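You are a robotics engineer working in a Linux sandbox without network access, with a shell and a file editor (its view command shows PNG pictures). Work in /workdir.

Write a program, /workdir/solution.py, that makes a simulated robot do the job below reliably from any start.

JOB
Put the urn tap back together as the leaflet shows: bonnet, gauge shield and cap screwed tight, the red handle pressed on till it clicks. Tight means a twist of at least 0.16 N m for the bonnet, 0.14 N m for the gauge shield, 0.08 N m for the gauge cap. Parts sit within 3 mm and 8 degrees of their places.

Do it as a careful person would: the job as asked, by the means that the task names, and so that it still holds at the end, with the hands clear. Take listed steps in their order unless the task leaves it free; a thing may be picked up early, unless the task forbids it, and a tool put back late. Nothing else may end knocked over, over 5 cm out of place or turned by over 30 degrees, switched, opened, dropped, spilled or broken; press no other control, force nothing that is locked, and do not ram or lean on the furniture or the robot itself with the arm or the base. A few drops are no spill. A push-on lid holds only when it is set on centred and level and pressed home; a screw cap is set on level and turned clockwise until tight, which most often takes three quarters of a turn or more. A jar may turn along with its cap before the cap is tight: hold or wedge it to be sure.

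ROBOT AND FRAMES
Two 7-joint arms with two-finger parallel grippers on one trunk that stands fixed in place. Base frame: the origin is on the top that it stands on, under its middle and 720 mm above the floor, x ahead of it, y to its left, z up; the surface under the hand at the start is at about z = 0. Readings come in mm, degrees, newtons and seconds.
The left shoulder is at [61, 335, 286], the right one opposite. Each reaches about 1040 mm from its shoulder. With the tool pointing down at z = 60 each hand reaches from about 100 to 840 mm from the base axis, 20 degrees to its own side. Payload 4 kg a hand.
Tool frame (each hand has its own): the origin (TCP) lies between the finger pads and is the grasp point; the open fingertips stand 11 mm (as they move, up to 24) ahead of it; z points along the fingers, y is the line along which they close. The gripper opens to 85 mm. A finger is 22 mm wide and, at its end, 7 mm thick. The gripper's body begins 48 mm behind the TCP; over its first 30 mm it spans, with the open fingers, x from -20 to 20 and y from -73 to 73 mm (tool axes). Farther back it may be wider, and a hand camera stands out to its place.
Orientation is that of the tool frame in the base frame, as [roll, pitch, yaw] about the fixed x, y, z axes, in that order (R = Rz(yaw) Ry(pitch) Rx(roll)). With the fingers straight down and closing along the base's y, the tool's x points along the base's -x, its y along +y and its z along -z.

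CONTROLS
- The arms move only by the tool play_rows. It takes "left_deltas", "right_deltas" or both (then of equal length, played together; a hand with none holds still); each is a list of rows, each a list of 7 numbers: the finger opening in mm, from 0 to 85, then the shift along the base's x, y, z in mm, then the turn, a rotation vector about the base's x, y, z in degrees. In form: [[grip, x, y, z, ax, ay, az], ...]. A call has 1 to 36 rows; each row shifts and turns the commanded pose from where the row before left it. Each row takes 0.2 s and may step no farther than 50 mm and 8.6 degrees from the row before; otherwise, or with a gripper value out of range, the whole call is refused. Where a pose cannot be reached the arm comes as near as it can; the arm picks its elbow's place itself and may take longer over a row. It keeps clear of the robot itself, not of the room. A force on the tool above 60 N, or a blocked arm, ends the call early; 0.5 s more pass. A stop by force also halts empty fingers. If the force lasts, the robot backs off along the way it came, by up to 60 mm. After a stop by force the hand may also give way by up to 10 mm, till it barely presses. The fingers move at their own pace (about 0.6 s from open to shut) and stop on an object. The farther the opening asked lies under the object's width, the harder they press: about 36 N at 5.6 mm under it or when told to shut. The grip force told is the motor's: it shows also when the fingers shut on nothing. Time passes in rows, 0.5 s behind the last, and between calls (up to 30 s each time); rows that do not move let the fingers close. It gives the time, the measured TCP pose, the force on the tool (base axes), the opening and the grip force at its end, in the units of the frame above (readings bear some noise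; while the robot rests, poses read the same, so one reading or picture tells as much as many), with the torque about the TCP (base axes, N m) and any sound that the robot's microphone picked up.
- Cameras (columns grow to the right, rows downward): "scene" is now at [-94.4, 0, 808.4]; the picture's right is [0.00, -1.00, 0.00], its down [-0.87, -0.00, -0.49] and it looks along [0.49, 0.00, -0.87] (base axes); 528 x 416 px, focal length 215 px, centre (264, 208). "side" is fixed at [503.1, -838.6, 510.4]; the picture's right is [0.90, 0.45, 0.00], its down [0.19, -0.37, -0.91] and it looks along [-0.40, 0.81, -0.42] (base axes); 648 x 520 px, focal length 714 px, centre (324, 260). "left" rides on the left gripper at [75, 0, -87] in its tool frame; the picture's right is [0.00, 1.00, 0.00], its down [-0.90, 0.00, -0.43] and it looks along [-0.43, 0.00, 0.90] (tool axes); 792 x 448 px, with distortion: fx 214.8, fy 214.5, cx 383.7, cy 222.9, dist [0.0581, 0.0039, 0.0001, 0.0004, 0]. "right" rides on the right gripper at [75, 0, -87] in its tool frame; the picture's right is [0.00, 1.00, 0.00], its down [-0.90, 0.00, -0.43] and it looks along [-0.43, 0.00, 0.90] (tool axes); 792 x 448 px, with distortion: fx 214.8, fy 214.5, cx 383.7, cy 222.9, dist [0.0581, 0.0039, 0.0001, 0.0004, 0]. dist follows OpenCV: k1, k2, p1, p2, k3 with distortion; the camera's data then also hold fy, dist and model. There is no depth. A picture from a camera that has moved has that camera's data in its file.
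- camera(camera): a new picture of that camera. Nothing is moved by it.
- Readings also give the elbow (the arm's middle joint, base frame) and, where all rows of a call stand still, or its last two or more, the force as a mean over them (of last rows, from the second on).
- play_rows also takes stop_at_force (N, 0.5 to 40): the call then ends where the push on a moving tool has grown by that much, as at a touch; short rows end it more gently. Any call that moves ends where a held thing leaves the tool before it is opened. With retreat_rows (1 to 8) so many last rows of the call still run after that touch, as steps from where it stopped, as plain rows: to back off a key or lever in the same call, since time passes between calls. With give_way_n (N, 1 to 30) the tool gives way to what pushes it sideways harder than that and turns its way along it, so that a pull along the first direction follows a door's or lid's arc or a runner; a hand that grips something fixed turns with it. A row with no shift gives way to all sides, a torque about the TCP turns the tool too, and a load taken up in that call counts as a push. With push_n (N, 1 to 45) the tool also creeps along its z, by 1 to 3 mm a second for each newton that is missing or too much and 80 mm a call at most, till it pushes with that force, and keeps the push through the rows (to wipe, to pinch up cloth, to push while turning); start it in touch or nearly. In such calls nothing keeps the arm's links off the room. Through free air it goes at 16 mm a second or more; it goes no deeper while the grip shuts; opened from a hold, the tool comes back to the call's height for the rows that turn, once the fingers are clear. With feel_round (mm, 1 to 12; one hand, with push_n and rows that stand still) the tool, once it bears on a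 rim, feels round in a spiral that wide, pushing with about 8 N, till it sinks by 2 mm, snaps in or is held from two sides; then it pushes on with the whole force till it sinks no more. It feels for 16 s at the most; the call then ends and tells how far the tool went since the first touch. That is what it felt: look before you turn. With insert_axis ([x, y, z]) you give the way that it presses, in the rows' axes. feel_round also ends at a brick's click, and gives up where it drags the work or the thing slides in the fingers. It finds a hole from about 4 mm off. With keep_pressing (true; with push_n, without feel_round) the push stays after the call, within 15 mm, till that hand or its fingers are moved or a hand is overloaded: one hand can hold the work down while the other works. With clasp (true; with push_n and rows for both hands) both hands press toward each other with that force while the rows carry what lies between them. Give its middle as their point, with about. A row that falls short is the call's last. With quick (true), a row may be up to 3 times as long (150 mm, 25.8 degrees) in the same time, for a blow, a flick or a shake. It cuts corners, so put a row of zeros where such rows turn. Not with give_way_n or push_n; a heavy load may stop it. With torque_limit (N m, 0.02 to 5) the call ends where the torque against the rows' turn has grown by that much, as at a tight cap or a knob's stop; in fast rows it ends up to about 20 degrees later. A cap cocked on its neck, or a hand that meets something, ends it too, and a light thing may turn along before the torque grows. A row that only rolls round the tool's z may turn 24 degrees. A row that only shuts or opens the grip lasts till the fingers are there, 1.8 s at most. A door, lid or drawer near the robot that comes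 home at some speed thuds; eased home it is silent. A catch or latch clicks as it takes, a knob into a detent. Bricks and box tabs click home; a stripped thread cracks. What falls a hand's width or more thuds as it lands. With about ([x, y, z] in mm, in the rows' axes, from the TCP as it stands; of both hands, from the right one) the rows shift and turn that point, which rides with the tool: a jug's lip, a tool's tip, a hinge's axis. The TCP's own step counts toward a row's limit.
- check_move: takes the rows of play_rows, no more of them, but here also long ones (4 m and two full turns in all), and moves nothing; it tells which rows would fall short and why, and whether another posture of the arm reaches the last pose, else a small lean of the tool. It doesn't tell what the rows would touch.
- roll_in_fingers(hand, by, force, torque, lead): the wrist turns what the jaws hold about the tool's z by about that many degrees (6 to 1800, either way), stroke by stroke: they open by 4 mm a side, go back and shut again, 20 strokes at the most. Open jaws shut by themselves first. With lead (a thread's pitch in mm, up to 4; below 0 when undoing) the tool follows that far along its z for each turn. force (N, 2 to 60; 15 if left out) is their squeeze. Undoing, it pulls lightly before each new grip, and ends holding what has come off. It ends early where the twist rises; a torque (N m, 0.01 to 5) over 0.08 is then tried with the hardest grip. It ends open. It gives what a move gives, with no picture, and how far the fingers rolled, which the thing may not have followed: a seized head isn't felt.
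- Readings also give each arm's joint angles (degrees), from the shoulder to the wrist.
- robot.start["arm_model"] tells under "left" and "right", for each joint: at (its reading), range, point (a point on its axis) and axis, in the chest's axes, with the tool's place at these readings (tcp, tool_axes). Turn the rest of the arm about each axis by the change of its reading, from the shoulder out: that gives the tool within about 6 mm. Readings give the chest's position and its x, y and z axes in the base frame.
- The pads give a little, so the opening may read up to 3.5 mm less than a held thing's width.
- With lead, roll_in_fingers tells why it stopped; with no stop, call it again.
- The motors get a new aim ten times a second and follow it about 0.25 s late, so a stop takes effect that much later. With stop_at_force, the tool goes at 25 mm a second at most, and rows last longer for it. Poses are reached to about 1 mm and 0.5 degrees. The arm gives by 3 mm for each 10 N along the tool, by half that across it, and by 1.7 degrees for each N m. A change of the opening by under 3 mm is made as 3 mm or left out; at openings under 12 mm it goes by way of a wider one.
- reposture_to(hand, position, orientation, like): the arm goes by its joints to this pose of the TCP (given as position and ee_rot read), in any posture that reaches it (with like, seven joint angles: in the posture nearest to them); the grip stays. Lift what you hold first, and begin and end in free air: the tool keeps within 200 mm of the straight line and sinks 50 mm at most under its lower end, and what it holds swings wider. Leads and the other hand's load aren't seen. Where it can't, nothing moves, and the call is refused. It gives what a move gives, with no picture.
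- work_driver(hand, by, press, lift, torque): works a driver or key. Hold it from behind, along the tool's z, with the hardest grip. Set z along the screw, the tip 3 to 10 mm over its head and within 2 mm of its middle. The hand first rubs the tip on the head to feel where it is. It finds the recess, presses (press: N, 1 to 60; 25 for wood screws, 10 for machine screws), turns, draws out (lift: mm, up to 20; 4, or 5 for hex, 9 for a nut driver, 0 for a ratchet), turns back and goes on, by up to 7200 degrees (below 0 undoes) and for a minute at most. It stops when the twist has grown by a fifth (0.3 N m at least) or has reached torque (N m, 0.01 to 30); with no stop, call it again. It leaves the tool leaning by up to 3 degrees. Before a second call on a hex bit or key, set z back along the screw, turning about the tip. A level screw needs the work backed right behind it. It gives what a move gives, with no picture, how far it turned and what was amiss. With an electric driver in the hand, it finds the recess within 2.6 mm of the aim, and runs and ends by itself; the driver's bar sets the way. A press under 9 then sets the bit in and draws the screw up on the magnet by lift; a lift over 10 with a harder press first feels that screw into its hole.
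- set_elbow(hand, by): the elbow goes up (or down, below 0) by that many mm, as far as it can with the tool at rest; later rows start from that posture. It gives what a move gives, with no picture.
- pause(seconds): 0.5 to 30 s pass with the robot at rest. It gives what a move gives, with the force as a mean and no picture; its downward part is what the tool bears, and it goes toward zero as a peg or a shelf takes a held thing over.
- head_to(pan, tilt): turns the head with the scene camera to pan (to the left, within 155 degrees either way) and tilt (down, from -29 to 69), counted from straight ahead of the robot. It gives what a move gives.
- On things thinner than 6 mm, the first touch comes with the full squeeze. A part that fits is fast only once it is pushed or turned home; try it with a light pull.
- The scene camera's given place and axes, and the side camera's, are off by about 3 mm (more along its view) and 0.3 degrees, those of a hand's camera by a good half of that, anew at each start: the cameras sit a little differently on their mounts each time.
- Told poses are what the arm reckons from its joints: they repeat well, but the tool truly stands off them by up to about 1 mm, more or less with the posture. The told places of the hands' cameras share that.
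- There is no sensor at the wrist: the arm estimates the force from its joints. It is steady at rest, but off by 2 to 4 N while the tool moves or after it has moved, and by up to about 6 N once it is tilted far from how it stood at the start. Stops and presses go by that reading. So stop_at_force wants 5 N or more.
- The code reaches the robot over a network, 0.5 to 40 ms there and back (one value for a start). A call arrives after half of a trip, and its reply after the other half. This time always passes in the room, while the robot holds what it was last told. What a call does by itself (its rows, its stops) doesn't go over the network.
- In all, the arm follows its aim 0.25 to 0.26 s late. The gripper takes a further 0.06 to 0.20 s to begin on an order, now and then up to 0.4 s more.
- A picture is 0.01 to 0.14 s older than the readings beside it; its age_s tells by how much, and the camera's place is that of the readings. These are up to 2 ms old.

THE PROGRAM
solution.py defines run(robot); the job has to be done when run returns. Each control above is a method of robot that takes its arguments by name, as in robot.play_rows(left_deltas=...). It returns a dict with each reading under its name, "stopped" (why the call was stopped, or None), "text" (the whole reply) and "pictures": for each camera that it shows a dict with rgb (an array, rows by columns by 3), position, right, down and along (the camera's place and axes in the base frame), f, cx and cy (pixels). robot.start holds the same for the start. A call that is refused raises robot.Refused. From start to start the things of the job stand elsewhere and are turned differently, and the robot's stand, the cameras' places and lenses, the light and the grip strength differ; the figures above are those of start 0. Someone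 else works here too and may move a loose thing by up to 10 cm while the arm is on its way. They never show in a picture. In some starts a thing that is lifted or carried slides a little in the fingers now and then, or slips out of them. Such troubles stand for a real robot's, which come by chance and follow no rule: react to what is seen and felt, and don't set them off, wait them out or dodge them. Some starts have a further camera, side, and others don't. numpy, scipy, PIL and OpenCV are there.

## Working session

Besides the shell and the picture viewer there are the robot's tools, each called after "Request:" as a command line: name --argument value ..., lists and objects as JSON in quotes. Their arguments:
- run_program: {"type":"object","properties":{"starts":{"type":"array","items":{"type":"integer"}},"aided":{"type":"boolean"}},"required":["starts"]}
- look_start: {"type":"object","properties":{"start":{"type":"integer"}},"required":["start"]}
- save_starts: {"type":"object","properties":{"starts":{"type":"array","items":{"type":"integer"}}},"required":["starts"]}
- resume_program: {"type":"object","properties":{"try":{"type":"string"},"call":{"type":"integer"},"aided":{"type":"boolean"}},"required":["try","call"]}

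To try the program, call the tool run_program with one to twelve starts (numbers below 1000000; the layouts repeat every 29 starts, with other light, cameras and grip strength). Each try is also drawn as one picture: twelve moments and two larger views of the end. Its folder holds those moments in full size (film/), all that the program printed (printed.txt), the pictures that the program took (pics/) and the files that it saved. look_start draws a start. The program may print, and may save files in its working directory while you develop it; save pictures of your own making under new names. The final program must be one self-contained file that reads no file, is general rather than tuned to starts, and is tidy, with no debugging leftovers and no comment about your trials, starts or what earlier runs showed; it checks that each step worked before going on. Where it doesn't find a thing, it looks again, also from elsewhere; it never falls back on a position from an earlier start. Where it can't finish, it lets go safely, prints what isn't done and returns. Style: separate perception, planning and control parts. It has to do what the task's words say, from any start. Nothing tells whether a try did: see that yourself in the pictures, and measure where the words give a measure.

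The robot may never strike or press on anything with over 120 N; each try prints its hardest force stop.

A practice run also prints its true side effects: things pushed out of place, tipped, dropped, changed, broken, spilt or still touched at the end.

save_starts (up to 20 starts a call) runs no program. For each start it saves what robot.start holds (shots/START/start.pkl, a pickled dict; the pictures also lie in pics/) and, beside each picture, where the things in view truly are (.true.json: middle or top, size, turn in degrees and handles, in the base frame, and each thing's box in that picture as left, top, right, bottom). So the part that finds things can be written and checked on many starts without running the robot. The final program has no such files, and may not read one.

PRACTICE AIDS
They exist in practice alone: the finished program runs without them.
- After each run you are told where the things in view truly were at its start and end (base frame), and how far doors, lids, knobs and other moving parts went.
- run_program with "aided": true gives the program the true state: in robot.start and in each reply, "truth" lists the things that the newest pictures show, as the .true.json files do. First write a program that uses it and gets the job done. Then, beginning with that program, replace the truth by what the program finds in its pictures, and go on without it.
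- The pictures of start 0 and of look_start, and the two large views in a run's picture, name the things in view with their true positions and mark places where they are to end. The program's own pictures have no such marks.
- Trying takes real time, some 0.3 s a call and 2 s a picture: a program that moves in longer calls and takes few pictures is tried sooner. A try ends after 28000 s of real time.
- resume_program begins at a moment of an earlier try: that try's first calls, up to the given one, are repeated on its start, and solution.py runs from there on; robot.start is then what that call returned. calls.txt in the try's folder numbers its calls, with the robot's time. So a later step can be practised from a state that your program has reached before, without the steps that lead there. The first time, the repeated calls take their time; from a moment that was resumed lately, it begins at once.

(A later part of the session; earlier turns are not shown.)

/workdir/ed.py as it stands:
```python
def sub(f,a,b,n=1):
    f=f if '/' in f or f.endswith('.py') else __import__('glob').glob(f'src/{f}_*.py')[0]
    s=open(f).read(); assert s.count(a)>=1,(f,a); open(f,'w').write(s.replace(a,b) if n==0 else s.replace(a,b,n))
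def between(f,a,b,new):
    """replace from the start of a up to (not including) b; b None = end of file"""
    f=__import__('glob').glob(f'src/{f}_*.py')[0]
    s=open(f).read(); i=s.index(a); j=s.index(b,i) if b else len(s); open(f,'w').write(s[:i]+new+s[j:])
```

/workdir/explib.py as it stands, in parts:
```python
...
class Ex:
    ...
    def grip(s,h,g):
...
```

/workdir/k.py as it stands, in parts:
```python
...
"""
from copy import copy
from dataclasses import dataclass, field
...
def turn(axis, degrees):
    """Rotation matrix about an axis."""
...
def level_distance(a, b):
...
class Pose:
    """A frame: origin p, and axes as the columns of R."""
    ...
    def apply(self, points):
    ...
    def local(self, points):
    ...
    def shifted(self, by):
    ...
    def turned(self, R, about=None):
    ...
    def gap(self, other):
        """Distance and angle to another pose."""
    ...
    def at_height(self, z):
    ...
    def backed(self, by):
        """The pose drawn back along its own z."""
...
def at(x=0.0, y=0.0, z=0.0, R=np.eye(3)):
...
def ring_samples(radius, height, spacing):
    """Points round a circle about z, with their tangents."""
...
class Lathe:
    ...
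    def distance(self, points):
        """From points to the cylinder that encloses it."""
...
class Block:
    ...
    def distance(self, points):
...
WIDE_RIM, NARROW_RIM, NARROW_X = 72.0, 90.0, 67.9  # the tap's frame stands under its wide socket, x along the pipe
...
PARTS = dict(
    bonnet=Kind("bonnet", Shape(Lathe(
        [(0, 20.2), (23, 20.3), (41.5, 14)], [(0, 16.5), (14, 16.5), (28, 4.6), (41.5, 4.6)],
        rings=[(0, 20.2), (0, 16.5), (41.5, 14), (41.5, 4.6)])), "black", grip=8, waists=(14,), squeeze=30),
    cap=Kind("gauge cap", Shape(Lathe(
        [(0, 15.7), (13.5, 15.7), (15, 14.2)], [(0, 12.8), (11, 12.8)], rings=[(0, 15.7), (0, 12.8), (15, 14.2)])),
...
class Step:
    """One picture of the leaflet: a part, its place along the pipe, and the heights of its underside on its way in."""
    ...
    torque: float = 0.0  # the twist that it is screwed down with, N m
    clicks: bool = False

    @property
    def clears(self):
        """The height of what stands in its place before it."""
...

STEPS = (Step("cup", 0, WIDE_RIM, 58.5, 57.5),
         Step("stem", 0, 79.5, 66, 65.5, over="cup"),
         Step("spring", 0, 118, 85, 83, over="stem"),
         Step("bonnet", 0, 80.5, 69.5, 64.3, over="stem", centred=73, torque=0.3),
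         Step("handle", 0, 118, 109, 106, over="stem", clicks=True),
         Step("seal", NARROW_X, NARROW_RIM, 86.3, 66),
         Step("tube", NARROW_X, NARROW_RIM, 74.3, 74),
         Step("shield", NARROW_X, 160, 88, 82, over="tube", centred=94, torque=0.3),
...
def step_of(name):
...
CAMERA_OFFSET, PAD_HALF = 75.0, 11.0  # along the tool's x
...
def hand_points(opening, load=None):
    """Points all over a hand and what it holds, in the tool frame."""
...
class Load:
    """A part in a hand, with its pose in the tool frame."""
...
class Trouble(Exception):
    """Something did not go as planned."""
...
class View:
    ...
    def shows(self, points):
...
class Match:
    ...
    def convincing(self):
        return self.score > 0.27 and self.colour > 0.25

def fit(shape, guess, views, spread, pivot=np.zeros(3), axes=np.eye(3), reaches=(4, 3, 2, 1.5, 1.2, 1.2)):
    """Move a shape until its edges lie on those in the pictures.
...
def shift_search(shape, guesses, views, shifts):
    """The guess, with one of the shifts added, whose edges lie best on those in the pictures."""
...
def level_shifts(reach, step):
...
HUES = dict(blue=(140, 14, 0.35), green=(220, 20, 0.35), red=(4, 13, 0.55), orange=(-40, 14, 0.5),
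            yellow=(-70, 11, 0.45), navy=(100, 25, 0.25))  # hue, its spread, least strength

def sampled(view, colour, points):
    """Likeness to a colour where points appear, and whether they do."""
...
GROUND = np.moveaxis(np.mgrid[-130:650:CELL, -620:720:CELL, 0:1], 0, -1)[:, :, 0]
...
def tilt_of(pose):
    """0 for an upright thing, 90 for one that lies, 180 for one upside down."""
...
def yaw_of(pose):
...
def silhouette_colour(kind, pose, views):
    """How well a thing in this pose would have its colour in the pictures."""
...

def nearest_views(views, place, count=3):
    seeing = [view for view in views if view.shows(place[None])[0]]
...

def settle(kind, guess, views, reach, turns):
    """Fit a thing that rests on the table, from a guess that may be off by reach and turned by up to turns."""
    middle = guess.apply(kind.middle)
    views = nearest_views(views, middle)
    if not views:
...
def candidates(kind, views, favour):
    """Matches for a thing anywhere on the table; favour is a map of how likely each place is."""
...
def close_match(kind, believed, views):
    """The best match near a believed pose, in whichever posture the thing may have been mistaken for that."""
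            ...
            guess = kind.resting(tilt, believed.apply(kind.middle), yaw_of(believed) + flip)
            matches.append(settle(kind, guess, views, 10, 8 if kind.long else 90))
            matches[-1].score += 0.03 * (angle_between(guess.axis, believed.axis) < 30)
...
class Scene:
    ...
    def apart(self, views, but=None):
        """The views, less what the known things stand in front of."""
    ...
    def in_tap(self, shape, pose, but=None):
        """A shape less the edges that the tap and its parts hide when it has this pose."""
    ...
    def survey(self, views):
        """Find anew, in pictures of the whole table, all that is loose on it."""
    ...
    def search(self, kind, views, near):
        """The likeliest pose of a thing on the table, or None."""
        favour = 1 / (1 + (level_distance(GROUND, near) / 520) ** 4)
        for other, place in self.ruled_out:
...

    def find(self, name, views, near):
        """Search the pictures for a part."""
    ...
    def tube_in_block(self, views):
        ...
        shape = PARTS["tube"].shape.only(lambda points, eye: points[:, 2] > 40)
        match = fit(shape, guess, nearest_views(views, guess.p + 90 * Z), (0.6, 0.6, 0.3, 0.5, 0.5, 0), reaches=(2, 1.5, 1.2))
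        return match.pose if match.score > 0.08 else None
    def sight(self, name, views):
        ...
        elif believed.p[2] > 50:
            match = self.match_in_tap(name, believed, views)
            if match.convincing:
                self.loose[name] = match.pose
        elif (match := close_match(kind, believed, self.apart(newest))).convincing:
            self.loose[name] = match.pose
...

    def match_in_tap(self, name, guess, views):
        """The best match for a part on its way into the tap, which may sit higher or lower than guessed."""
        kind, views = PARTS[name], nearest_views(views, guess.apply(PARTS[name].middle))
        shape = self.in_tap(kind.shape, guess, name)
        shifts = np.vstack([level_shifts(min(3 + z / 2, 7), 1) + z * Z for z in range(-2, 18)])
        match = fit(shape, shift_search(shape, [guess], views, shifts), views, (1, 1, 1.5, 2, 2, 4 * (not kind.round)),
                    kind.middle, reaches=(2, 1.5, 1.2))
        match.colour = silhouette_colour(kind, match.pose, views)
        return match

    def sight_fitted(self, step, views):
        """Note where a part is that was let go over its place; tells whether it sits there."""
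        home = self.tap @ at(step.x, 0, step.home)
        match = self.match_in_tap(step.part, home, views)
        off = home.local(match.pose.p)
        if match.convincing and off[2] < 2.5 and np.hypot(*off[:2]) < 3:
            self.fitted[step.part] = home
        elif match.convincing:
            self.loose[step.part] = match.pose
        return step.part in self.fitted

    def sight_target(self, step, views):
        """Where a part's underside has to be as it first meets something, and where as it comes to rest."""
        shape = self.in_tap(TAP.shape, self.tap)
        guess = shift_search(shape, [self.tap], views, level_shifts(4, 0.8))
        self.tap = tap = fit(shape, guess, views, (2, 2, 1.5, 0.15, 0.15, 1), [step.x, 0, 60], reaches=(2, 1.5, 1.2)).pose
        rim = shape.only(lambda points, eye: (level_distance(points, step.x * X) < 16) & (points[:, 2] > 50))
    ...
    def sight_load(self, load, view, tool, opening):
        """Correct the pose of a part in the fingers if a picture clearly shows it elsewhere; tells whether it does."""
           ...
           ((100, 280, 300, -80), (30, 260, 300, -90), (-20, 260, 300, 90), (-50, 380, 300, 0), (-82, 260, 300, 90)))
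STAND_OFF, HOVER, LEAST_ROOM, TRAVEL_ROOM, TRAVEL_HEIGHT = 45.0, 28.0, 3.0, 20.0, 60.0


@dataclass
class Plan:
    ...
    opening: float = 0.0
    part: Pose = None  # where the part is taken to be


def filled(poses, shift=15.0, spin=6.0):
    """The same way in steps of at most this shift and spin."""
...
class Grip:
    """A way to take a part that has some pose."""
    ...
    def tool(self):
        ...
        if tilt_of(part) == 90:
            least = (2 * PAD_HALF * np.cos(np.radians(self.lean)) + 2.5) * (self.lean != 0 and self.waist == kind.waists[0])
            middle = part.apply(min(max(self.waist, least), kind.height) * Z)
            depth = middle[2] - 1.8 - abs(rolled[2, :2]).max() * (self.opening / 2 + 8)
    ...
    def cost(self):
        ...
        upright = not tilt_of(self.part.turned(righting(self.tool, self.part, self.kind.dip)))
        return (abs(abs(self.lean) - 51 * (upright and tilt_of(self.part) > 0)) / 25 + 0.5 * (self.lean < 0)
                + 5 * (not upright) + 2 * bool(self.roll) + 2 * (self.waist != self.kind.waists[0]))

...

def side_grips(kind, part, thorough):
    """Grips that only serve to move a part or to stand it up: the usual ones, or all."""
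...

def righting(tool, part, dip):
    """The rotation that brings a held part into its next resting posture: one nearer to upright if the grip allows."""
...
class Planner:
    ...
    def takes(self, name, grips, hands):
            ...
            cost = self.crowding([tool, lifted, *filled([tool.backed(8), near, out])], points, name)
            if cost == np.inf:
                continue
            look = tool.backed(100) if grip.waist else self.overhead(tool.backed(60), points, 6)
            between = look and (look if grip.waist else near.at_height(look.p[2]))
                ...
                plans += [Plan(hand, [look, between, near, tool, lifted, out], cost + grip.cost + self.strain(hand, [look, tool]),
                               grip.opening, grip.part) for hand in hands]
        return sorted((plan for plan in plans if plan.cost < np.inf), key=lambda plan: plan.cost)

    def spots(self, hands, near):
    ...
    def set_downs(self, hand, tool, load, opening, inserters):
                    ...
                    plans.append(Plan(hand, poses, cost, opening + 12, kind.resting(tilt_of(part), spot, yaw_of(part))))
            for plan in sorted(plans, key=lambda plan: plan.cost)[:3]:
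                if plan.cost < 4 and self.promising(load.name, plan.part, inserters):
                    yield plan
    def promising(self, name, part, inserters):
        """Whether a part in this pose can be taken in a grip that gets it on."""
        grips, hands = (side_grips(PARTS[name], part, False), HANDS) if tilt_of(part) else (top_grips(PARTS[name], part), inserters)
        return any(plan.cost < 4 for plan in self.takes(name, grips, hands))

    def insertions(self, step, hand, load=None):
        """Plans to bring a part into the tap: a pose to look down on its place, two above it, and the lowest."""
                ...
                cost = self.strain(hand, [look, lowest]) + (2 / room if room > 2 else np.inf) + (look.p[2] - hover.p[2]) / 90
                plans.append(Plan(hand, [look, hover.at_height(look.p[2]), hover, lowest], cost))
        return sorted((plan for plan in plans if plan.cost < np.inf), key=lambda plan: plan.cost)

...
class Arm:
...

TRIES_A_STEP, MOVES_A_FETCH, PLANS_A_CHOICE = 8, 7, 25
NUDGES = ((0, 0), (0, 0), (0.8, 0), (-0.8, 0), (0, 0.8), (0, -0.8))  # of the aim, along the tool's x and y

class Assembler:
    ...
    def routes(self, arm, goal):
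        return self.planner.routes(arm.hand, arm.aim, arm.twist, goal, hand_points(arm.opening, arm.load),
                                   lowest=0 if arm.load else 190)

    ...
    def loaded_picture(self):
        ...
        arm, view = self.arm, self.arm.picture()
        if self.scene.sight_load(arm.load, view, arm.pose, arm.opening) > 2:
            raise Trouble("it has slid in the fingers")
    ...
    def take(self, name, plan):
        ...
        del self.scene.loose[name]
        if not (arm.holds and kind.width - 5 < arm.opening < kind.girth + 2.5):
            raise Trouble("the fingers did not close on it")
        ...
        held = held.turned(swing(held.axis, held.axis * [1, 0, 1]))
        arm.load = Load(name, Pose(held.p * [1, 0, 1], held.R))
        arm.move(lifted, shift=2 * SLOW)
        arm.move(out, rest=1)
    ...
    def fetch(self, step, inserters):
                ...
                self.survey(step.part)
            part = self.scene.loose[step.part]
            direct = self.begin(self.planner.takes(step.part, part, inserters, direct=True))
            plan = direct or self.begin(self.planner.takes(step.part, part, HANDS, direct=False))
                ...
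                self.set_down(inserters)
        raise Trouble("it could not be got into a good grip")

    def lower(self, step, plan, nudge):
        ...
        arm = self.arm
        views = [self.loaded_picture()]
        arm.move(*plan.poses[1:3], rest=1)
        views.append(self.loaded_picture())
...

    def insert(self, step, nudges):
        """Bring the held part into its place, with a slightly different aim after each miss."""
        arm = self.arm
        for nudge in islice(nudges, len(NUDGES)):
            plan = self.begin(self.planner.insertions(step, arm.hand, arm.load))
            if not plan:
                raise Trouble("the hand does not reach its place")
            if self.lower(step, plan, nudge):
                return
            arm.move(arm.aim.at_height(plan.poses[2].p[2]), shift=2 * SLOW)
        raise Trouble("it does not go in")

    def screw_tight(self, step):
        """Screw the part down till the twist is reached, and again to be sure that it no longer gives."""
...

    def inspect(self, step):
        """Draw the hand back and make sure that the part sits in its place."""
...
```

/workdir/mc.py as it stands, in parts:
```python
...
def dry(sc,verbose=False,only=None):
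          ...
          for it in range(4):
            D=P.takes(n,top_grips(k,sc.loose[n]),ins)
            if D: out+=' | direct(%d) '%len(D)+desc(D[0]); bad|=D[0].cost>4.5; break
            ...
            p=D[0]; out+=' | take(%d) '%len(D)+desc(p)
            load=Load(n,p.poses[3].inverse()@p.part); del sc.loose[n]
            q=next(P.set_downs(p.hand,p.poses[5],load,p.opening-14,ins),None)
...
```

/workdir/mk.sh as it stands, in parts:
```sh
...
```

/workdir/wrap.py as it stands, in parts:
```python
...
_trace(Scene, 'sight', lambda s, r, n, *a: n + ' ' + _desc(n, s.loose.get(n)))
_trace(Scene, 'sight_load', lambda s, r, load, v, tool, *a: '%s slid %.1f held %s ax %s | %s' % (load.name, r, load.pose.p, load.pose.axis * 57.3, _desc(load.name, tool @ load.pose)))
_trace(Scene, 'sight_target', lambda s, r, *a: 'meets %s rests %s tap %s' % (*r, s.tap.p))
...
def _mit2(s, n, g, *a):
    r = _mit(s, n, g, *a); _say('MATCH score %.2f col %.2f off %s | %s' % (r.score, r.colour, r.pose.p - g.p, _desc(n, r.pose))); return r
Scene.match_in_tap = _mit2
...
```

```bash
cd /workdir && python - <<'E'
from ed import *
# ---- models
sub('c','''    clicks: bool = False
''','''    clicks: bool = False
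    slack: float = 2.5  # how far off its place it may seem to be in a picture
    sunk: bool = False  # it ends out of the light, deep in its socket
''')
sub('c','Step("spring", 0, 118, 85, 83, over="stem")','Step("spring", 0, 118, 85, 83, over="stem", slack=5)')
sub('c','over="stem", clicks=True)','over="stem", clicks=True, slack=6)')
sub('c','Step("seal", NARROW_X, NARROW_RIM, 86.3, 66)','Step("seal", NARROW_X, NARROW_RIM, 86.3, 66, sunk=True)')
sub('c','Step("tube", NARROW_X, NARROW_RIM, 74.3, 74)','Step("tube", NARROW_X, NARROW_RIM, 74.3, 74, slack=7)')
sub('c','Step("stem", 0, 79.5, 66, 65.5, over="cup")','Step("stem", 0, 79.5, 66, 65.5, over="cup", slack=3.5)')
sub('c','Step("cup", 0, WIDE_RIM, 58.5, 57.5)','Step("cup", 0, WIDE_RIM, 58.5, 57.5, slack=3)')
# ---- perception
sub('f','yellow=(-70, 11, 0.45), navy=(100, 25, 0.25))','yellow=(-70, 11, 0.45), navy=(100, 25, 0.25), rust=(-20, 22, 0.5))')
sub('e','self.score > 0.27 and self.colour > 0.25','self.score > 0.27 and self.colour > 0.25')
between('g','def nearest_views','def settle','''def nearest_views(views, points, count=3):
    """The nearest views that show a fair share of some points."""
    seeing = [view for view in views if view.shows(points).mean() > 0.4]
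    return sorted(seeing, key=lambda view: np.linalg.norm(view.pose.p - points.mean(0)))[:count]


''')
sub('g','views = nearest_views(views, middle)','views = nearest_views(views, guess.apply(kind.shape.corners))')
sub('g','nearest_views(views, guess.p + 90 * Z)','nearest_views(views, guess.apply([[0, 0, 90]]))')
sub('g','matches.append(settle(kind, guess, views, 10, 8 if kind.long else 90))','matches.append(settle(kind, guess, views, 10, (8 if lies else 30) if kind.long else 90))')
between('g','        favour = 1 / (1 +','    def find','''        def merit(match):
            place = match.pose.apply(kind.middle)
            doubts = sum(other is kind and level_distance(place, there) < 20 for other, there in self.ruled_out)
            return match.score * match.colour * match.footprint * 0.3 ** doubts

        matches = candidates(kind, self.apart(views), 1 / (1 + (level_distance(GROUND, near) / 520) ** 4))
        return max(matches, key=merit).pose if matches else None

''')
sub('g','''        elif (match := close_match(''','''        elif not nearest_views(self.apart(newest), believed.apply(kind.shape.corners)):
            self.loose[name] = believed
        elif (match := close_match(''')
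between('g','    def match_in_tap','    def sight_target','''    def match_in_tap(self, name, guess, views):
        """The pose of a part on its way into the tap, which may sit higher than guessed; None if it is not seen."""
        kind, shape = PARTS[name], self.in_tap(PARTS[name].shape, guess, name)
        shifts = np.vstack([level_shifts(min(3 + z / 2, 7), 1) + z * Z for z in range(-2, 18)])
        match = fit(shape, shift_search(shape, [guess], views, shifts), views, (1, 1, 1.5, 2, 2, 4 * (not kind.round)),
                    kind.middle, reaches=(2, 1.5, 1.2))
        match.colour = silhouette_colour(kind, match.pose, views)
        self.dbg = match
        return match.pose if match.score > 0.3 and match.colour > (0.12 if kind.colour in ("metal", "glass") else 0.3) else None

    def sight_fitted(self, step, views):
        """Note where a part is that may be in the tap; tells whether it sits in its place. The last view looks straight down."""
        name, home = step.part, self.tap @ at(step.x, 0, step.home)
        self.loose.pop(name, None)
        if step.sunk:
            face = home.apply(ring_samples(PARTS[name].width / 2 - 2, PARTS[name].height, 1)[0])
            pose = home if sampled(views[-1], "rust", face)[0].mean() > 0.5 else None
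        else:
            pose = self.match_in_tap(name, home, views)
        if pose and pose.p[2] < home.p[2] + step.slack and level_distance(pose.p, home.p) < step.slack + 0.5:
            self.fitted[name] = home
        elif pose:
            self.loose[name] = pose
        return name in self.fitted

''')
sub('g','''            match = self.match_in_tap(name, believed, views)
            if match.convincing:
                self.loose[name] = match.pose
''','''            if pose := self.match_in_tap(name, believed, views):
                self.loose[name] = pose
''')
# ---- planning
sub('i','''    part: Pose = None  # where the part is taken to be
''','''    part: Pose = None  # where the part is taken to be
    direct: bool = False  # its grip is the one that the tap needs
''')
sub('i','''            least = (2 * PAD_HALF * np.cos(np.radians(self.lean)) + 2.5) * (self.lean != 0 and self.waist == kind.waists[0])
''','''            least = (2 * PAD_HALF * np.cos(np.radians(self.lean)) + 2.5) * (R[:, 2] @ part.axis < -0.5)
''')
sub('i','''        return (abs(abs(self.lean) - 51 * (upright and tilt_of(self.part) > 0)) / 25 + 0.5 * (self.lean < 0)
''','''        return (3 + abs(abs(self.lean) - 51 * (upright and tilt_of(self.part) > 0)) / 25 + 0.5 * (self.lean < 0)
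''')
between('i','def side_grips','def righting','''def side_grips(kind, part):
    """Grips that only serve to move a part or to stand it up."""
    if tilt_of(part) != 90:
        return [Grip(kind, part, yaw, lean, 0, kind.waists[0]) for yaw in range(0, 360, 15) for lean in range(-59, 72, 10)]
    ends = [part] + [part.turned(turn(part.R[:, 0], 180), part.apply(kind.middle))] * kind.two_ended
    choices = product(ends, yaw_of(part) + np.array([0, 180]), range(-60, 71, 10), (-14, 0, 14), kind.waists)
    return [grip for grip in (Grip(kind, *choice) for choice in choices)
            if not grip.roll or grip.part.apply(grip.waist * Z)[2] > 10]


''')
sub('i','''            if cost == np.inf:
                continue
            look = tool''','''            if cost == np.inf or grip.kind.shape.distance(grip.part.local(tool.apply(points))).min() < 0:
                continue
            look = tool''')
sub('i','''grip.opening, grip.part) for hand in hands]
        return sorted((plan for plan in plans if plan.cost < np.inf), key=lambda plan: plan.cost)
''','''grip.opening, grip.part, not grip.waist) for hand in hands]
        return ranked(plans)

    def fetches(self, name, inserters):
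        """Plans to take a loose part: for the tap if that is easy, else also to put it down better."""
        kind, part = PARTS[name], self.scene.loose[name]
        direct = self.takes(name, top_grips(kind, part), inserters)
        yield from (plan for plan in direct if plan.cost < EASY)
        yield from ranked([plan for plan in direct if plan.cost >= EASY] + self.takes(name, side_grips(kind, part), HANDS))
''')
between('i','        grips, hands = (side_grips','    def insertions','''        if not tilt_of(part):
            return any(plan.cost < EASY for plan in self.takes(name, top_grips(PARTS[name], part), inserters))
        grips = [grip for grip in side_grips(PARTS[name], part) if grip.cost < (EASY if tilt_of(part) == 90 else 9)]
        return any(self.takes(name, [grip], HANDS) for grip in grips)

''')
sub('i','''hover, lowest], cost))
        return sorted((plan for plan in plans if plan.cost < np.inf), key=lambda plan: plan.cost)''','''hover, lowest], cost, kind.width + 12))
        return ranked(plans)

    def inspections(self, step):
        """Plans to look at a part's place from aside, and then from straight above."""
        return ranked(Plan(hand, plan.poses[2::-1], plan.cost, plan.opening)
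                      for hand in HANDS for plan in self.insertions(step, hand))''')
sub('i','def filled(','''def ranked(plans):
    return sorted((plan for plan in plans if plan.cost < np.inf), key=lambda plan: plan.cost)


def filled(''')
sub('i','for plan in sorted(plans, key=lambda plan: plan.cost)[:3]:\n                if plan.cost < 4 and','for plan in ranked(plans)[:4]:\n                if plan.cost < EASY and')
sub('i','45.0, 28.0, 3.0, 20.0, 60.0\n','45.0, 28.0, 3.0, 20.0, 60.0\nEASY = 4.5  # the cost up to which a plan is as good as any\n')
# ---- job
sub('p','TRIES_A_STEP, MOVES_A_FETCH, PLANS_A_CHOICE = 8, 7, 25','TRIES_A_STEP, MOVES_A_FETCH, AIMS_A_GRIP, PLANS_A_CHOICE = 10, 7, 3, 60\nABOVE_THE_TAP = 205.0')
sub('p','NUDGES = ((0, 0), (0, 0), (0.8, 0), (-0.8, 0), (0, 0.8), (0, -0.8))','NUDGES = ((0, 0), (0, 0), (0.8, 0), (0, 0), (-0.8, 0), (0, 0.8), (0, 0), (0, -0.8))')
sub('p','lowest=0 if arm.load else 190','lowest=0 if arm.load else ABOVE_THE_TAP + 25')
sub('p','''        if self.scene.sight_load(arm.load, view, arm.pose, arm.opening) > 2:''','''        if self.scene.sight_load(arm.load, view, arm.pose, arm.opening):''')
sub('p','''        if not (arm.holds and kind.width - 5 < arm.opening < kind.girth + 2.5):''','''        if not (arm.holds and kind.width - 5 < arm.opening < plan.opening - 5):''')
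sub('p','''        arm.load = Load(name, Pose(held.p * [1, 0, 1], held.R))
''','''        if step_of(name).torque and part.p[2] > 50:
            arm.roll(-1500, torque=1)
            arm.set_opening(kind.squeeze)
            lifted, out = (arm.aim.shifted(pose.p - grip.p) for pose in (lifted, out))
        arm.load = Load(name, Pose(held.p * [1, 0, 1], held.R))
''')
between('p','            part = self.scene.loose[step.part]\n            direct','        raise Trouble("it could not be got','''            plan = self.begin(self.planner.fetches(step.part, inserters))
            if not plan:
                del self.scene.loose[step.part]
                raise Trouble("no hand can get at it")
            if self.take(step.part, plan):
                if plan.direct:
                    return
                self.set_down(inserters)
''')
sub('p','''        self.loaded_picture()
        return height() < rests[2] + 2.5''','''        self.scene.sight_load(arm.load, arm.picture(), arm.pose, arm.opening)
        return arm.pose.apply(arm.load.pose.p)[2] < rests[2] + 2.5''')
between('p','    def insert(','    def screw_tight','''    def insert(self, step, nudges):
        """Bring the held part into its place, with a slightly different aim after each miss."""
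        arm = self.arm
        for nudge in islice(nudges, AIMS_A_GRIP):
            plan = self.begin(self.planner.insertions(step, arm.hand, arm.load))
            if not plan:
                raise Trouble("the hand does not reach its place")
            if self.lower(step, plan, nudge):
                return
            arm.move(arm.aim.at_height(plan.poses[2].p[2]), shift=2 * SLOW)
        raise Trouble("it does not go in")

''')
between('p','    def inspect(',None,'''    def rise(self, step):
        """Draw the hand straight up, till it and its load are clear of the tap and of the part that was put in."""
        arm, kind = self.arm, PARTS[step.part]
        top = self.scene.tap.p[2] + max(step.clears, (step.home + kind.height) * (not arm.load))
        lowest = arm.aim.apply(hand_points(arm.opening, arm.load))[:, 2].min()
        arm.move(arm.aim.shifted(max(top + 15 - lowest, 0) * Z), shift=3 * SLOW)

    def inspect(self, step):
        """Look at a part's place, from another side too if need be; tells whether the part sits there."""
        plans = self.planner.inspections(step)
        if arm := self.arm:
            plans.sort(key=lambda plan: (plan.hand != arm.hand, sum(arm.aim.gap(plan.poses[0]))))
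        for first in (0, len(plans) // 3 + 1):
            if plan := self.begin(plans[first:]):
                views = [self.arm.picture()]
                self.arm.move(*plan.poses[1:], rest=1)
                if self.scene.sight_fitted(step, views + [self.arm.picture()]):
                    return True
        return False

    def inserters(self, step):
        """The hands that reach a part's place."""
        return [hand for hand in HANDS if self.planner.insertions(step, hand)] or list(HANDS)

    def assemble(self, step, nudges):
        """One try at one step of the leaflet."""
        if not self.scene.tap:
            self.survey(step.part)
        self.fetch(step, self.inserters(step))
        self.insert(step, nudges)
        if step.torque:
            self.screw_tight(step)
        elif step.clicks and not self.arm.press_till_click():
            raise Trouble("it does not click")
        else:
            self.arm.let_go(self.arm.opening + 10)
        self.rise(step)
        if not self.inspect(step):
            raise Trouble("it does not sit in its place")

    def get_clear(self, step):
        """After trouble, take the hand away from what it was at, and put down what it still holds."""
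        arm = self.arm
        if not arm or not self.scene.tap:
            return
        if not arm.load:
            arm.set_opening(max(arm.opening, PARTS[step.part].width + 12))
        if level_distance(arm.aim.p, self.scene.tap.apply(step.x * X)) < 25:
            self.rise(step)
        elif arm.aim.p[2] < 100:
            arm.move(arm.aim.backed(STAND_OFF))
        if arm.load:
            self.set_down(self.inserters(step))

    def recover(self, step):
        """After trouble, get clear and look for a lost part in the tap; tells whether the step is done all the same."""
        self.get_clear(step)
        if not self.scene.tap or step.part in self.scene.loose or not self.inspect(step):
            return False
        if step.torque or step.clicks:  # nothing shows that it is fast, so it is put on anew
            self.scene.loose[step.part] = self.scene.fitted.pop(step.part)
        return step.part in self.scene.fitted

    def carry_out(self, step):
        """Try a step until it is done; tells whether it is."""
        nudges = cycle(NUDGES)
        for tries in range(TRIES_A_STEP):
            try:
                if not (tries and self.recover(step)):
                    self.assemble(step, nudges)
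                return True
            except Trouble as trouble:
                print(f"{PARTS[step.part].label}: {trouble}")
        return False

    def withdraw(self, step):
        """Leave the hand empty and out of the way."""
        with suppress(Trouble):
            self.get_clear(step)
        with suppress(Trouble):
            if self.arm and self.arm.load:
                self.arm.creep(-self.arm.aim.p[2] * Z)
                self.arm.let_go(self.arm.opening + 12)
            if self.arm:
                self.park(self.arm)

    def run(self):
        for arm in self.arms.values():
            with suppress(Trouble):
                self.park(arm)
        left = list(STEPS)
        while left and self.carry_out(left[0]):
            del left[0]
        self.withdraw(left[0] if left else STEPS[-1])
        if left:
            print("Not done:", ", ".join(PARTS[step.part].label for step in left))


def run(robot):
    Assembler(robot).run()
''')
sub('a','from copy import copy','from contextlib import suppress\nfrom copy import copy')
sub('wrap.py',"'%s slid %.1f held %s ax %s | %s' % (load.name, r, load.pose.p, load.pose.axis * 57.3,","'%s slid %s %.2f %.2f held %s ax %s | %s' % (load.name, r, s.dbg[0].score, s.dbg[1].score, load.pose.p, load.pose.axis * 57.3,")
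sub('wrap.py',"r = _mit(s, n, g, *a); _say('MATCH score %.2f col %.2f off %s | %s' % (r.score, r.colour, r.pose.p - g.p, _desc(n, r.pose))); return r","o = _mit(s, n, g, *a); r = s.dbg; _say('MATCH score %.2f col %.2f off %s | %s' % (r.score, r.colour, r.pose.p - g.p, _desc(n, r.pose))); return o")
s=open('mc.py').read()
i=s.index("            D=P.takes(n,top"); j=s.index("            load=Load")
s=s[:i]+'''            D=list(islice(P.fetches(n,ins),1))
            if not D: out+=' | NONE'; bad=True; break
            p=D[0]; out+=(' | direct ' if p.direct else ' | take ')+desc(p); bad|=p.cost>(4.5 if p.direct else 12)
            if p.direct: break
'''+s[j:]
open('mc.py','w').write(s)
E
sh mk.sh; timeout 500 python mc.py 24 1 6
```

```text
24 shield [ -6. 434.] ins:lr | take r c14.6 w102 d706 tw73 l17 r14 down [ 90. 134.] t90 | take r c6.9 w109 d655 tw38 l40 r0 down [ 50. 160.] t0 | direct r c1.0 w91 d490 tw29 l0 r0
6 seal [ 302. -302.] ins:lr | NONE
```

Request:
run_program --starts '[0,1,2,6,24,25]' --aided true

```text
start 0: the program ran to its end; ended at 1108 s after 556 calls; force stops 0; side effects: none; picture: runs/034_start0/film.png
truly, at the start (base frame, mm): seat cup middle [189.0, -318.0, 11.0], turned 25.0 degrees; valve stem middle [200.0, 214.0, 26.0], turned -23.0 degrees; valve spring middle [101.0, -91.0, 8.0], turned -131.0 degrees; gauge seal middle [194.0, -164.0, 4.0], turned -141.0 degrees; sight tube middle [284.0, 138.0, 54.0], turned -91.0 degrees; bonnet middle [179.0, -99.0, 21.0], turned -130.0 degrees; tap handle middle [218.0, 79.0, 9.0], turned 73.0 degrees; gauge shield middle [403.0, 322.0, 14.0], turned -158.0 degrees; gauge cap middle [247.0, -179.0, 8.0], turned 151.0 degrees; leaflet middle [489.0, -24.0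, 133.0], turned -91.0 degrees; wash jet middle [303.0, -375.0, 17.0], turned -91.0 degrees; spacer bush middle [371.0, -367.0, 8.0], turned -91.0 degrees; wash jet middle [258.0, -374.0, 17.0], turned -91.0 degrees; wash jet middle [302.0, -419.0, 17.0], turned -91.0 degrees; wash jet middle [257.0, -418.0, 17.0], turned -91.0 degrees; wash jet middle [213.0, -373.0, 17.0], turned -91.0 degrees
truly, at the end (base frame, mm): seat cup middle [265.0, 24.0, 69.0], turned 54.0 degrees; valve stem middle [265.0, 24.0, 92.0], turned -38.0 degrees; valve spring middle [266.0, 25.0, 92.0], turned -85.0 degrees; gauge seal middle [265.0, -44.0, 70.0], turned -156.0 degrees; sight tube middle [265.0, -44.0, 124.0], turned -106.0 degrees; bonnet middle [266.0, 24.0, 85.0], turned -159.0 degrees; tap handle middle [265.0, 24.0, 132.0], turned -91.0 degrees; gauge shield middle [265.0, -44.0, 130.0], turned 141.0 degrees; gauge cap middle [265.0, -44.0, 180.0], turned 152.0 degrees; wash arm middle [315.0, -672.0, 13.0], turned -91.0 degrees; folded blue t-shirt middle [195.0, 578.0, 31.0], turned -89.0 degrees; rinse arm middle [387.0, -673.0, 10.0], turned -91.0 degrees; leaflet middle [541.0, -674.0, 133.0], turned -91.0 degrees; folded blue t-shirt middle [196.0, 569.0, 10.0], turned -92.0 degrees; wash jet middle [302.0, -419.0, 17.0], turned -91.0 degrees; wash jet middle [257.0, -418.0, 17.0], turned -91.0 degrees
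calls 556 t 1108.0 cpu 66

start 1: the program ran to its end; ended at 1196 s after 699 calls; force stops 0; side effects: none; picture: runs/034_start1/film.png
truly, at the start (base frame, mm): seat cup middle [139.0, -278.0, 11.0], turned 48.0 degrees; valve stem middle [287.0, 371.0, 26.0], turned -9.0 degrees; valve spring middle [188.0, -254.0, 8.0], turned -48.0 degrees; gauge seal middle [108.0, -183.0, 4.0], turned -5.0 degrees; sight tube middle [269.0, 217.0, 54.0], turned -83.0 degrees; bonnet middle [168.0, 145.0, 21.0], turned 90.0 degrees; tap handle middle [143.0, 291.0, 9.0], turned -16.0 degrees; gauge shield middle [66.0, 89.0, 14.0], turned 133.0 degrees; gauge cap middle [291.0, -220.0, 8.0], turned 3.0 degrees; spacer bush middle [336.0, -332.0, 8.0], turned -91.0 degrees; leaflet middle [452.0, 6.0, 133.0], turned -93.0 degrees; wash jet middle [267.0, -339.0, 17.0], turned -91.0 degrees; wash jet middle [267.0, -383.0, 17.0], turned -91.0 degrees; wash jet middle [222.0, -339.0, 17.0], turned -91.0 degrees; thrust washer middle [335.0, -397.0, 3.0], turned -91.0 degrees; wash jet middle [222.0, -383.0, 17.0], turned -91.0 degrees
truly, at the end (base frame, mm): seat cup middle [231.0, 60.0, 69.0], turned -29.0 degrees; valve stem middle [231.0, 59.0, 92.0], turned -24.0 degrees; valve spring middle [230.0, 58.0, 92.0], turned -34.0 degrees; gauge seal middle [229.0, -9.0, 70.0], turned 0.0 degrees; sight tube middle [229.0, -9.0, 124.0], turned -99.0 degrees; bonnet middle [230.0, 59.0, 85.0], turned 60.0 degrees; tap handle middle [231.0, 59.0, 132.0], turned -91.0 degrees; gauge shield middle [229.0, -9.0, 130.0], turned -32.0 degrees; gauge cap middle [229.0, -9.0, 180.0], turned 61.0 degrees; leaflet middle [506.0, -639.0, 133.0],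 turned -91.0 degrees; wash arm middle [280.0, -636.0, 13.0], turned -91.0 degrees; rinse arm middle [352.0, -637.0, 10.0], turned -91.0 degrees; folded blue t-shirt middle [160.0, 613.0, 31.0], turned -89.0 degrees; folded blue t-shirt middle [161.0, 604.0, 10.0], turned -92.0 degrees; clean-out stopper middle [260.0, -933.0, 17.0], turned -91.0 degrees; nozzle block middle [216.0, -911.0, 8.0], turned -91.0 degrees
valve stem: it has slid in the fingers
gauge shield: it does not go in
calls 699 t 1196.2 cpu 77

start 2: the program ran to its end; ended at 1156 s after 643 calls; force stops 0; side effects: none; picture: runs/034_start2/film.png
truly, at the start (base frame, mm): seat cup middle [215.0, -286.0, 11.0], turned -13.0 degrees; valve stem middle [50.0, 244.0, 26.0], turned 76.0 degrees; valve spring middle [46.0, -108.0, 8.0], turned 123.0 degrees; gauge seal middle [229.0, -237.0, 4.0], turned 96.0 degrees; sight tube middle [199.0, 159.0, 54.0], turned -61.0 degrees; bonnet middle [96.0, -35.0, 21.0], turned 92.0 degrees; tap handle middle [137.0, 74.0, 9.0], turned 117.0 degrees; gauge shield middle [263.0, 309.0, 14.0], turned -37.0 degrees; gauge cap middle [120.0, -195.0, 8.0], turned 96.0 degrees; leaflet middle [454.0, -76.0, 133.0], turned -92.0 degrees; thrust washer middle [335.0, -468.0, 3.0], turned -91.0 degrees; wash jet middle [267.0, -454.0, 17.0], turned -91.0 degrees; spacer bush middle [336.0, -403.0, 8.0], turned -91.0 degrees; wash jet middle [268.0, -410.0, 17.0], turned -91.0 degrees; leaflet middle [506.0, -710.0, 133.0], turned -91.0 degrees; wash jet middle [222.0, -453.0, 17.0], turned -91.0 degrees
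truly, at the end (base frame, mm): seat cup middle [230.0, -11.0, 69.0], turned 16.0 degrees; valve stem middle [230.0, -11.0, 92.0], turned 92.0 degrees; valve spring middle [230.0, -11.0, 92.0], turned 168.0 degrees; gauge seal middle [230.0, -79.0, 70.0], turned 120.0 degrees; sight tube middle [229.0, -80.0, 124.0], turned -76.0 degrees; bonnet middle [230.0, -11.0, 85.0], turned 93.0 degrees; tap handle middle [230.0, -11.0, 132.0], turned 89.0 degrees; gauge shield middle [229.0, -79.0, 130.0], turned 144.0 degrees; gauge cap middle [229.0, -79.0, 180.0], turned 80.0 degrees; leaflet middle [506.0, -710.0, 133.0], turned -91.0 degrees; wash arm middle [280.0, -707.0, 13.0], turned -91.0 degrees; rinse arm middle [352.0, -708.0, 10.0], turned -91.0 degrees; folded blue t-shirt middle [160.0, 542.0, 31.0], turned -89.0 degrees; folded blue t-shirt middle [161.0, 534.0, 10.0], turned -92.0 degrees; wash jet middle [267.0, -454.0, 17.0], turned -91.0 degrees; thrust washer middle [335.0, -468.0, 3.0], turned -91.0 degrees
calls 643 t 1156.5 cpu 68

start 6: the program ran to its end; ended at 1940 s after 1578 calls; force stops 0; side effects: none; picture: runs/034_start6/film.png
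truly, at the start (base frame, mm): seat cup middle [61.0, -127.0, 11.0], turned 77.0 degrees; valve stem middle [181.0, 155.0, 26.0], turned 26.0 degrees; valve spring middle [150.0, -183.0, 8.0], turned -127.0 degrees; gauge seal middle [302.0, -302.0, 4.0], turned -96.0 degrees; sight tube middle [260.0, 171.0, 54.0], turned -110.0 degrees; bonnet middle [83.0, 71.0, 21.0], turned -40.0 degrees; tap handle middle [108.0, 229.0, 9.0], turned 64.0 degrees; gauge shield middle [255.0, 321.0, 14.0], turned 51.0 degrees; gauge cap middle [213.0, -195.0, 8.0], turned -145.0 degrees; leaflet middle [453.0, 11.0, 133.0], turned -91.0 degrees; spacer bush middle [335.0, -332.0, 8.0], turned -91.0 degrees; draining block middle [269.0, 194.0, 9.0], turned -110.0 degrees; wash jet middle [267.0, -339.0, 17.0], turned -91.0 degrees; wash jet middle [267.0, -383.0, 17.0], turned -91.0 degrees; wash jet middle [222.0, -339.0, 17.0], turned -91.0 degrees; thrust washer middle [335.0, -397.0, 3.0], turned -91.0 degrees
truly, at the end (base frame, mm): seat cup middle [231.0, 59.0, 69.0], turned -166.0 degrees; valve stem middle [231.0, 60.0, 92.0], turned 27.0 degrees; valve spring middle [231.0, 60.0, 92.0], turned -140.0 degrees; gauge seal middle [229.0, -9.0, 87.0], turned -24.0 degrees; sight tube middle [290.0, -139.0, 50.0], turned 150.0 degrees; bonnet middle [230.0, 59.0, 85.0], turned 64.0 degrees; tap handle middle [231.0, 60.0, 132.0], turned -91.0 degrees; gauge shield middle [255.0, 321.0, 14.0], turned 51.0 degrees; gauge cap middle [213.0, -195.0, 8.0], turned -145.0 degrees; leaflet middle [505.0, -639.0, 133.0], turned -91.0 degrees; wash arm middle [280.0, -636.0, 13.0], turned -91.0 degrees; rinse arm middle [352.0, -637.0, 10.0], turned -91.0 degrees; folded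 blue t-shirt middle [160.0, 613.0, 31.0], turned -89.0 degrees; folded blue t-shirt middle [161.0, 604.0, 10.0], turned -92.0 degrees; clean-out stopper middle [260.0, -933.0, 17.0], turned -91.0 degrees; nozzle block middle [215.0, -911.0, 8.0], turned -91.0 degrees
seat cup: the fingers did not close on it
seat cup: it has slipped out of the fingers
seat cup: it has slid in the fingers
seat cup: it has slipped out of the fingers
sight tube: it does not go in
sight tube: it does not go in
sight tube: it does not go in
sight tube: it does not go in
sight tube: it does not go in
sight tube: it does not go in
sight tube: it does not go in
sight tube: it has slid in the fingers
sight tube: it does not go in
sight tube: it does not go in
Not done: sight tube, gauge shield, gauge cap
calls 1578 t 1939.7 cpu 179

start 24: the program ran to its end; ended at 534 s after 316 calls; force stops 0; side effects: tap stem is still touched; picture: runs/034_start24/film.png
truly, at the start (base frame, mm): seat cup middle [132.0, -18.0, 11.0], turned 145.0 degrees; valve stem middle [39.0, 246.0, 26.0], turned 163.0 degrees; valve spring middle [131.0, 40.0, 8.0], turned -137.0 degrees; gauge seal middle [66.0, -25.0, 4.0], turned -141.0 degrees; sight tube middle [191.0, 346.0, 54.0], turned -77.0 degrees; bonnet middle [-13.0, 210.0, 21.0], turned 166.0 degrees; tap handle middle [306.0, 489.0, 9.0], turned 15.0 degrees; gauge shield middle [-6.0, 434.0, 14.0], turned -93.0 degrees; gauge cap middle [197.0, -50.0, 8.0], turned 136.0 degrees; leaflet middle [383.0, 139.0, 133.0], turned -91.0 degrees; spacer bush middle [265.0, -191.0, 8.0], turned -91.0 degrees; wash jet middle [197.0, -198.0, 17.0], turned -91.0 degrees; thrust washer middle [264.0, -256.0, 3.0], turned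 -91.0 degrees; wash jet middle [152.0, -197.0, 17.0], turned -91.0 degrees; wash jet middle [196.0, -242.0, 17.0], turned -91.0 degrees; draining block middle [185.0, 370.0, 9.0], turned -77.0 degrees
truly, at the end (base frame, mm): seat cup middle [159.0, 201.0, 68.0], turned 69.0 degrees; valve stem middle [159.0, 201.0, 90.0], turned 117.0 degrees; valve spring middle [158.0, 201.0, 89.0], turned -141.0 degrees; gauge seal middle [66.0, -25.0, 4.0], turned -141.0 degrees; sight tube middle [191.0, 346.0, 54.0], turned -77.0 degrees; bonnet middle [159.0, 201.0, 85.0], turned 120.0 degrees; tap handle middle [306.0, 489.0, 9.0], turned 15.0 degrees; gauge shield middle [-6.0, 434.0, 14.0], turned -93.0 degrees; gauge cap middle [197.0, -50.0, 8.0], turned 136.0 degrees; draining block middle [185.0, 370.0, 9.0], turned -77.0 degrees; leaflet middle [383.0, 139.0, 133.0], turned -91.0 degrees; folded blue t-shirt middle [89.0, 754.0, 31.0], turned -89.0 degrees; folded blue t-shirt middle [90.0, 746.0, 10.0], turned -92.0 degrees; wash jet middle [107.0, -197.0, 17.0], turned -91.0 degrees; wash jet middle [152.0, -197.0, 17.0], turned -91.0 degrees; wash jet middle [197.0, -198.0, 17.0], turned -91.0 degrees
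tap handle: the hand fell short of where it was sent
tap handle: the hand fell short of where it was sent
tap handle: the hand fell short of where it was sent
tap handle: the hand fell short of where it was sent
tap handle: the hand fell short of where it was sent
tap handle: the hand fell short of where it was sent
tap handle: the hand fell short of where it was sent
tap handle: the hand fell short of where it was sent
tap handle: the hand fell short of where it was sent
tap handle: the hand fell short of where it was sent
Not done: tap handle, gauge seal, sight tube, gauge shield, gauge cap
calls 316 t 533.5 cpu 51

start 25: the program ran to its end; ended at 1117 s after 618 calls; force stops 0; side effects: none; picture: runs/034_start25/film.png
truly, at the start (base frame, mm): seat cup middle [148.0, -108.0, 11.0], turned 139.0 degrees; valve stem middle [372.0, 216.0, 26.0], turned -170.0 degrees; valve spring middle [87.0, -64.0, 8.0], turned 99.0 degrees; gauge seal middle [388.0, -356.0, 4.0], turned -162.0 degrees; sight tube middle [229.0, 73.0, 54.0], turned -106.0 degrees; bonnet middle [121.0, 166.0, 21.0], turned -19.0 degrees; tap handle middle [204.0, 206.0, 9.0], turned 131.0 degrees; gauge shield middle [42.0, 212.0, 14.0], turned 35.0 degrees; gauge cap middle [99.0, -168.0, 8.0], turned -90.0 degrees; leaflet middle [453.0, -59.0, 133.0], turned -91.0 degrees; spacer bush middle [336.0, -403.0, 8.0], turned -91.0 degrees; wash jet middle [268.0, -410.0, 17.0], turned -91.0 degrees; thrust washer middle [335.0, -468.0, 3.0], turned -91.0 degrees; wash jet middle [267.0, -454.0, 17.0], turned -91.0 degrees; wash jet middle [223.0, -409.0, 17.0], turned -91.0 degrees; draining block middle [236.0, 97.0, 9.0], turned -106.0 degrees
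truly, at the end (base frame, mm): seat cup middle [231.0, -12.0, 69.0], turned 107.0 degrees; valve stem middle [230.0, -12.0, 92.0], turned 144.0 degrees; valve spring middle [229.0, -12.0, 92.0], turned 72.0 degrees; gauge seal middle [230.0, -79.0, 70.0], turned -112.0 degrees; sight tube middle [230.0, -79.0, 124.0], turned -106.0 degrees; bonnet middle [230.0, -11.0, 85.0], turned -47.0 degrees; tap handle middle [230.0, -12.0, 132.0], turned -91.0 degrees; gauge shield middle [229.0, -79.0, 130.0], turned -50.0 degrees; gauge cap middle [229.0, -79.0, 180.0], turned -105.0 degrees; leaflet middle [506.0, -710.0, 133.0], turned -91.0 degrees; wash arm middle [280.0, -707.0, 13.0], turned -91.0 degrees; rinse arm middle [352.0, -708.0, 10.0], turned -91.0 degrees; folded blue t-shirt middle [160.0, 542.0, 31.0], turned -89.0 degrees; folded blue t-shirt middle [161.0, 534.0, 10.0], turned -92.0 degrees; wash jet middle [267.0, -454.0, 17.0], turned -91.0 degrees; thrust washer middle [335.0, -468.0, 3.0], turned -91.0 degrees
calls 618 t 1116.7 cpu 71
```

```bash
cd /workdir && ls runs | tail -8 && grep -n -B8 -A14 "fell short" runs/034_start24/trace.txt | cut -c1-260 | head -44
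```

```text
033_start3
033_start7
034_start0
034_start1
034_start2
034_start24
034_start25
034_start6
289-251  435.4 check_move NO right hand would fall short: row 1, 2, 3, 4, 5, 6, 7, 8, 9, 10, 11, 12 (row 1: the arm would meet the other arm; short by 115.0 mm and 0.0 degrees; another post
290-252  435.4 check_move NO right hand would fall short: row 1 (row 1: the arm would meet the other arm; short by 115.0 mm and 0.0 degrees; another posture of the arm reaches the last pose
291-253  435.4 check_move NO right hand would fall short: row 1 (row 1: the arm would meet the other arm; short by 191.0 mm and 0.0 degrees; another posture of the arm reaches the last pose
292-254  435.4 check_move NO right hand would fall short: row 1 (row 1: the arm would meet the other arm; short by 157.0 mm and 0.0 degrees; another posture of the arm reaches the last pose
293-255  437.1 TEXT head pan, tilt: [51.8, 68.8]
294-255  437.1 r play (13, array([  0. ,   0. , 193.4]))  -> [ 84.  200.9 213.8] F [ 0.3 -0.2  0.4] w 28.9 0.1 q [89, 34, 3, 76, -2, 69, -87]   
295-256  438.6 r play (5, array([0., 0., 0.]))  -> [ 84.  200.8 213.6] F [ 0.2 -0.4  0.3] w 28.9 0.1 q [89, 34, 3, 76, -2, 69, -87]   
296-257  441.4 r play (11, array([   0. ,   -0.3, -156.4]))  -> [ 84.2 200.6  57.4] F [-0.1 -0.8 -0.1] w 28.9 0.2 q [88, 46, 2, 87, -2, 47, -86]   
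297:257  441.4 !! TROUBLE in assemble the hand fell short of where it was sent
298-257  441.4 >> recover 
299-258  442.1 r play (1, array([0., 0., 0.]))  -> [ 84.2 200.4  57.3] F [-0.1 -0.8  0.1] w 28.9 0.0 q [88, 46, 2, 87, -2, 47, -86]   
300-258  442.1 >> assemble =================== handle
301-259  442.1 check_move NO right hand would fall short: row 2, 3, 4, 5, 6, 7, 8, 9, 10, 11, 12 (row 2: the arm would meet the other arm; short by 52.0 mm and 21.0 degrees; another posture
302-261  445.9 r play (8, array([  0. ,   0. , 116.4]))  -> [ 84.4 200.3 174.5] F [-0.6 -0.8 -0.1] w 28.9 0.0 q [89, 36, 2, 80, -2, 63, -87]   
303-262  447.4 r play (5, array([0., 0., 0.]))  -> [ 84.3 200.5 174.1] F [-0.8 -1.  -0.2] w 28.9 0.1 q [89, 36, 2, 80, -2, 63, -87]   
304-263  450.3 r play (11, array([   0.3,   -0.3, -155.9]))  -> [ 86.7 203.5  26.8] F [ 1.2 -1.3 14.2] w 28.9 0.0 q [90, 48, 4, 88, -1, 43, -88]   
305:263  450.3 !! TROUBLE in assemble the hand fell short of where it was sent
306-263  450.3 >> recover 
307-264  451.0 r play (1, array([0., 0., 0.]))  -> [ 86.9 203.6  26.6] F [ 1.5 -1.2 13.8] w 28.9 0.0 q [90, 48, 4, 88, -1, 43, -88]   
308-264  451.0 >> assemble =================== handle
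309-265  451.0 check_move NO right hand would fall short: row 2, 3, 4, 5, 6, 7, 8, 9, 10, 11, 12 (row 2: the arm would meet the other arm; short by 52.0 mm and 21.0 degrees; another posture
310-267  455.4 r play (11, array([  0. ,   0. , 155.9]))  -> [ 84.7 199.6 173.8] F [-1.  -0.1 -1.1] w 28.9 0.1 q [89, 36, 3, 80, -2, 63, -87]   
311-268  456.9 r play (5, array([0., 0., 0.]))  -> [ 84.7 199.6 173.8] F [-1.  -0.1 -1.2] w 28.9 0.1 q [89, 36, 3, 80, -2, 64, -87]   
312-269  459.6 r play (11, array([   0.4,   -0.9, -156.2]))  -> [ 86.7 202.9  27.1] F [-0.5 -1.4 14.5] w 28.9 0.1 q [90, 48, 4, 88, -2, 43, -88]   
313:269  459.6 !! TROUBLE in assemble the hand fell short of where it was sent
314-269  459.6 >> recover 
315-270  460.4 r play (1, array([0., 0., 0.]))  -> [ 87.1 202.6  26.3] F [ 0.1 -1.2 14.2] w 28.9 0.1 q [90, 48, 4, 88, -1, 42, -88]   
316-270  460.4 >> assemble =================== handle
317-271  460.4 check_move NO right hand would fall short: row 2, 3, 4, 5, 6, 7, 8, 9, 10, 11, 12 (row 2: the arm would meet the other arm; short by 51.0 mm and 20.0 degrees; another posture
318-273  464.8 r play (11, array([  0. ,   0. , 156.2]))  -> [ 84.8 198.9 174.5] F [ 0.4 -0.4 -0.4] w 28.9 0.1 q [89, 36, 3, 80, -2, 64, -87]   
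319-274  466.3 r play (5, array([0., 0., 0.]))  -> [ 84.8 199.2 174.5] F [ 0.5 -0.4 -0.3] w 28.9 0.1 q [89, 36, 3, 80, -2, 64, -87]   
320-275  469.0 r play (11, array([   0.1,   -0.4, -155.5]))  -> [ 86.9 202.2  26.8] F [-0.8  0.2 14.5] w 28.9 0.1 q [90, 48, 3, 89, -2, 43, -87]   
321:275  469.0 !! TROUBLE in assemble the hand fell short of where it was sent
322-275  469.0 >> recover 
323-276  469.7 r play (1, array([0., 0., 0.]))  -> [ 86.7 202.1  26.5] F [-0.3 -1.1 14.7] w 28.9 0.1 q [90, 48, 4, 88, -2, 43, -88]   
324-276  469.7 >> assemble =================== handle
325-277  469.7 check_move NO right hand would fall short: row 2, 3, 4, 5, 6, 7, 8, 9, 10, 11, 12 (row 2: the arm would meet the other arm; short by 49.0 mm and 20.0 degrees; another posture
326-279  474.2 r play (11, array([  0. ,   0. , 155.5]))  -> [ 85.  198.7 174.4] F [-1.4 -0.1 -1.6] w 28.9 0.1 q [89, 36, 3, 80, -2, 64, -87]   
327-280  475.7 r play (5, array([0., 0., 0.]))  -> [ 85.  198.7 174.1] F [-1.4 -0.2 -1.8] w 28.9 0.1 q [89, 36, 3, 80, -2, 64, -87]   
328-281  478.4 r play (11, array([   0.2,   -0.5, -155.9]))  -> [ 87.5 202.2  26.5] F [ 1.5 -1.6 12.7] w 28.9 0.1 q [90, 48, 4, 88, -2, 43, -88]   
329:281  478.4 !! TROUBLE in assemble the hand fell short of where it was sent
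330-281  478.4 >> recover 
331-282  479.2 r play (1, array([0., 0., 0.]))  -> [ 87.6 201.9  26. ] F [ 1.4 -1.7 12.9] w 28.9 0.0 q [90, 48, 4, 88, -2, 43, -88]   
332-282  479.2 >> assemble =================== handle
```

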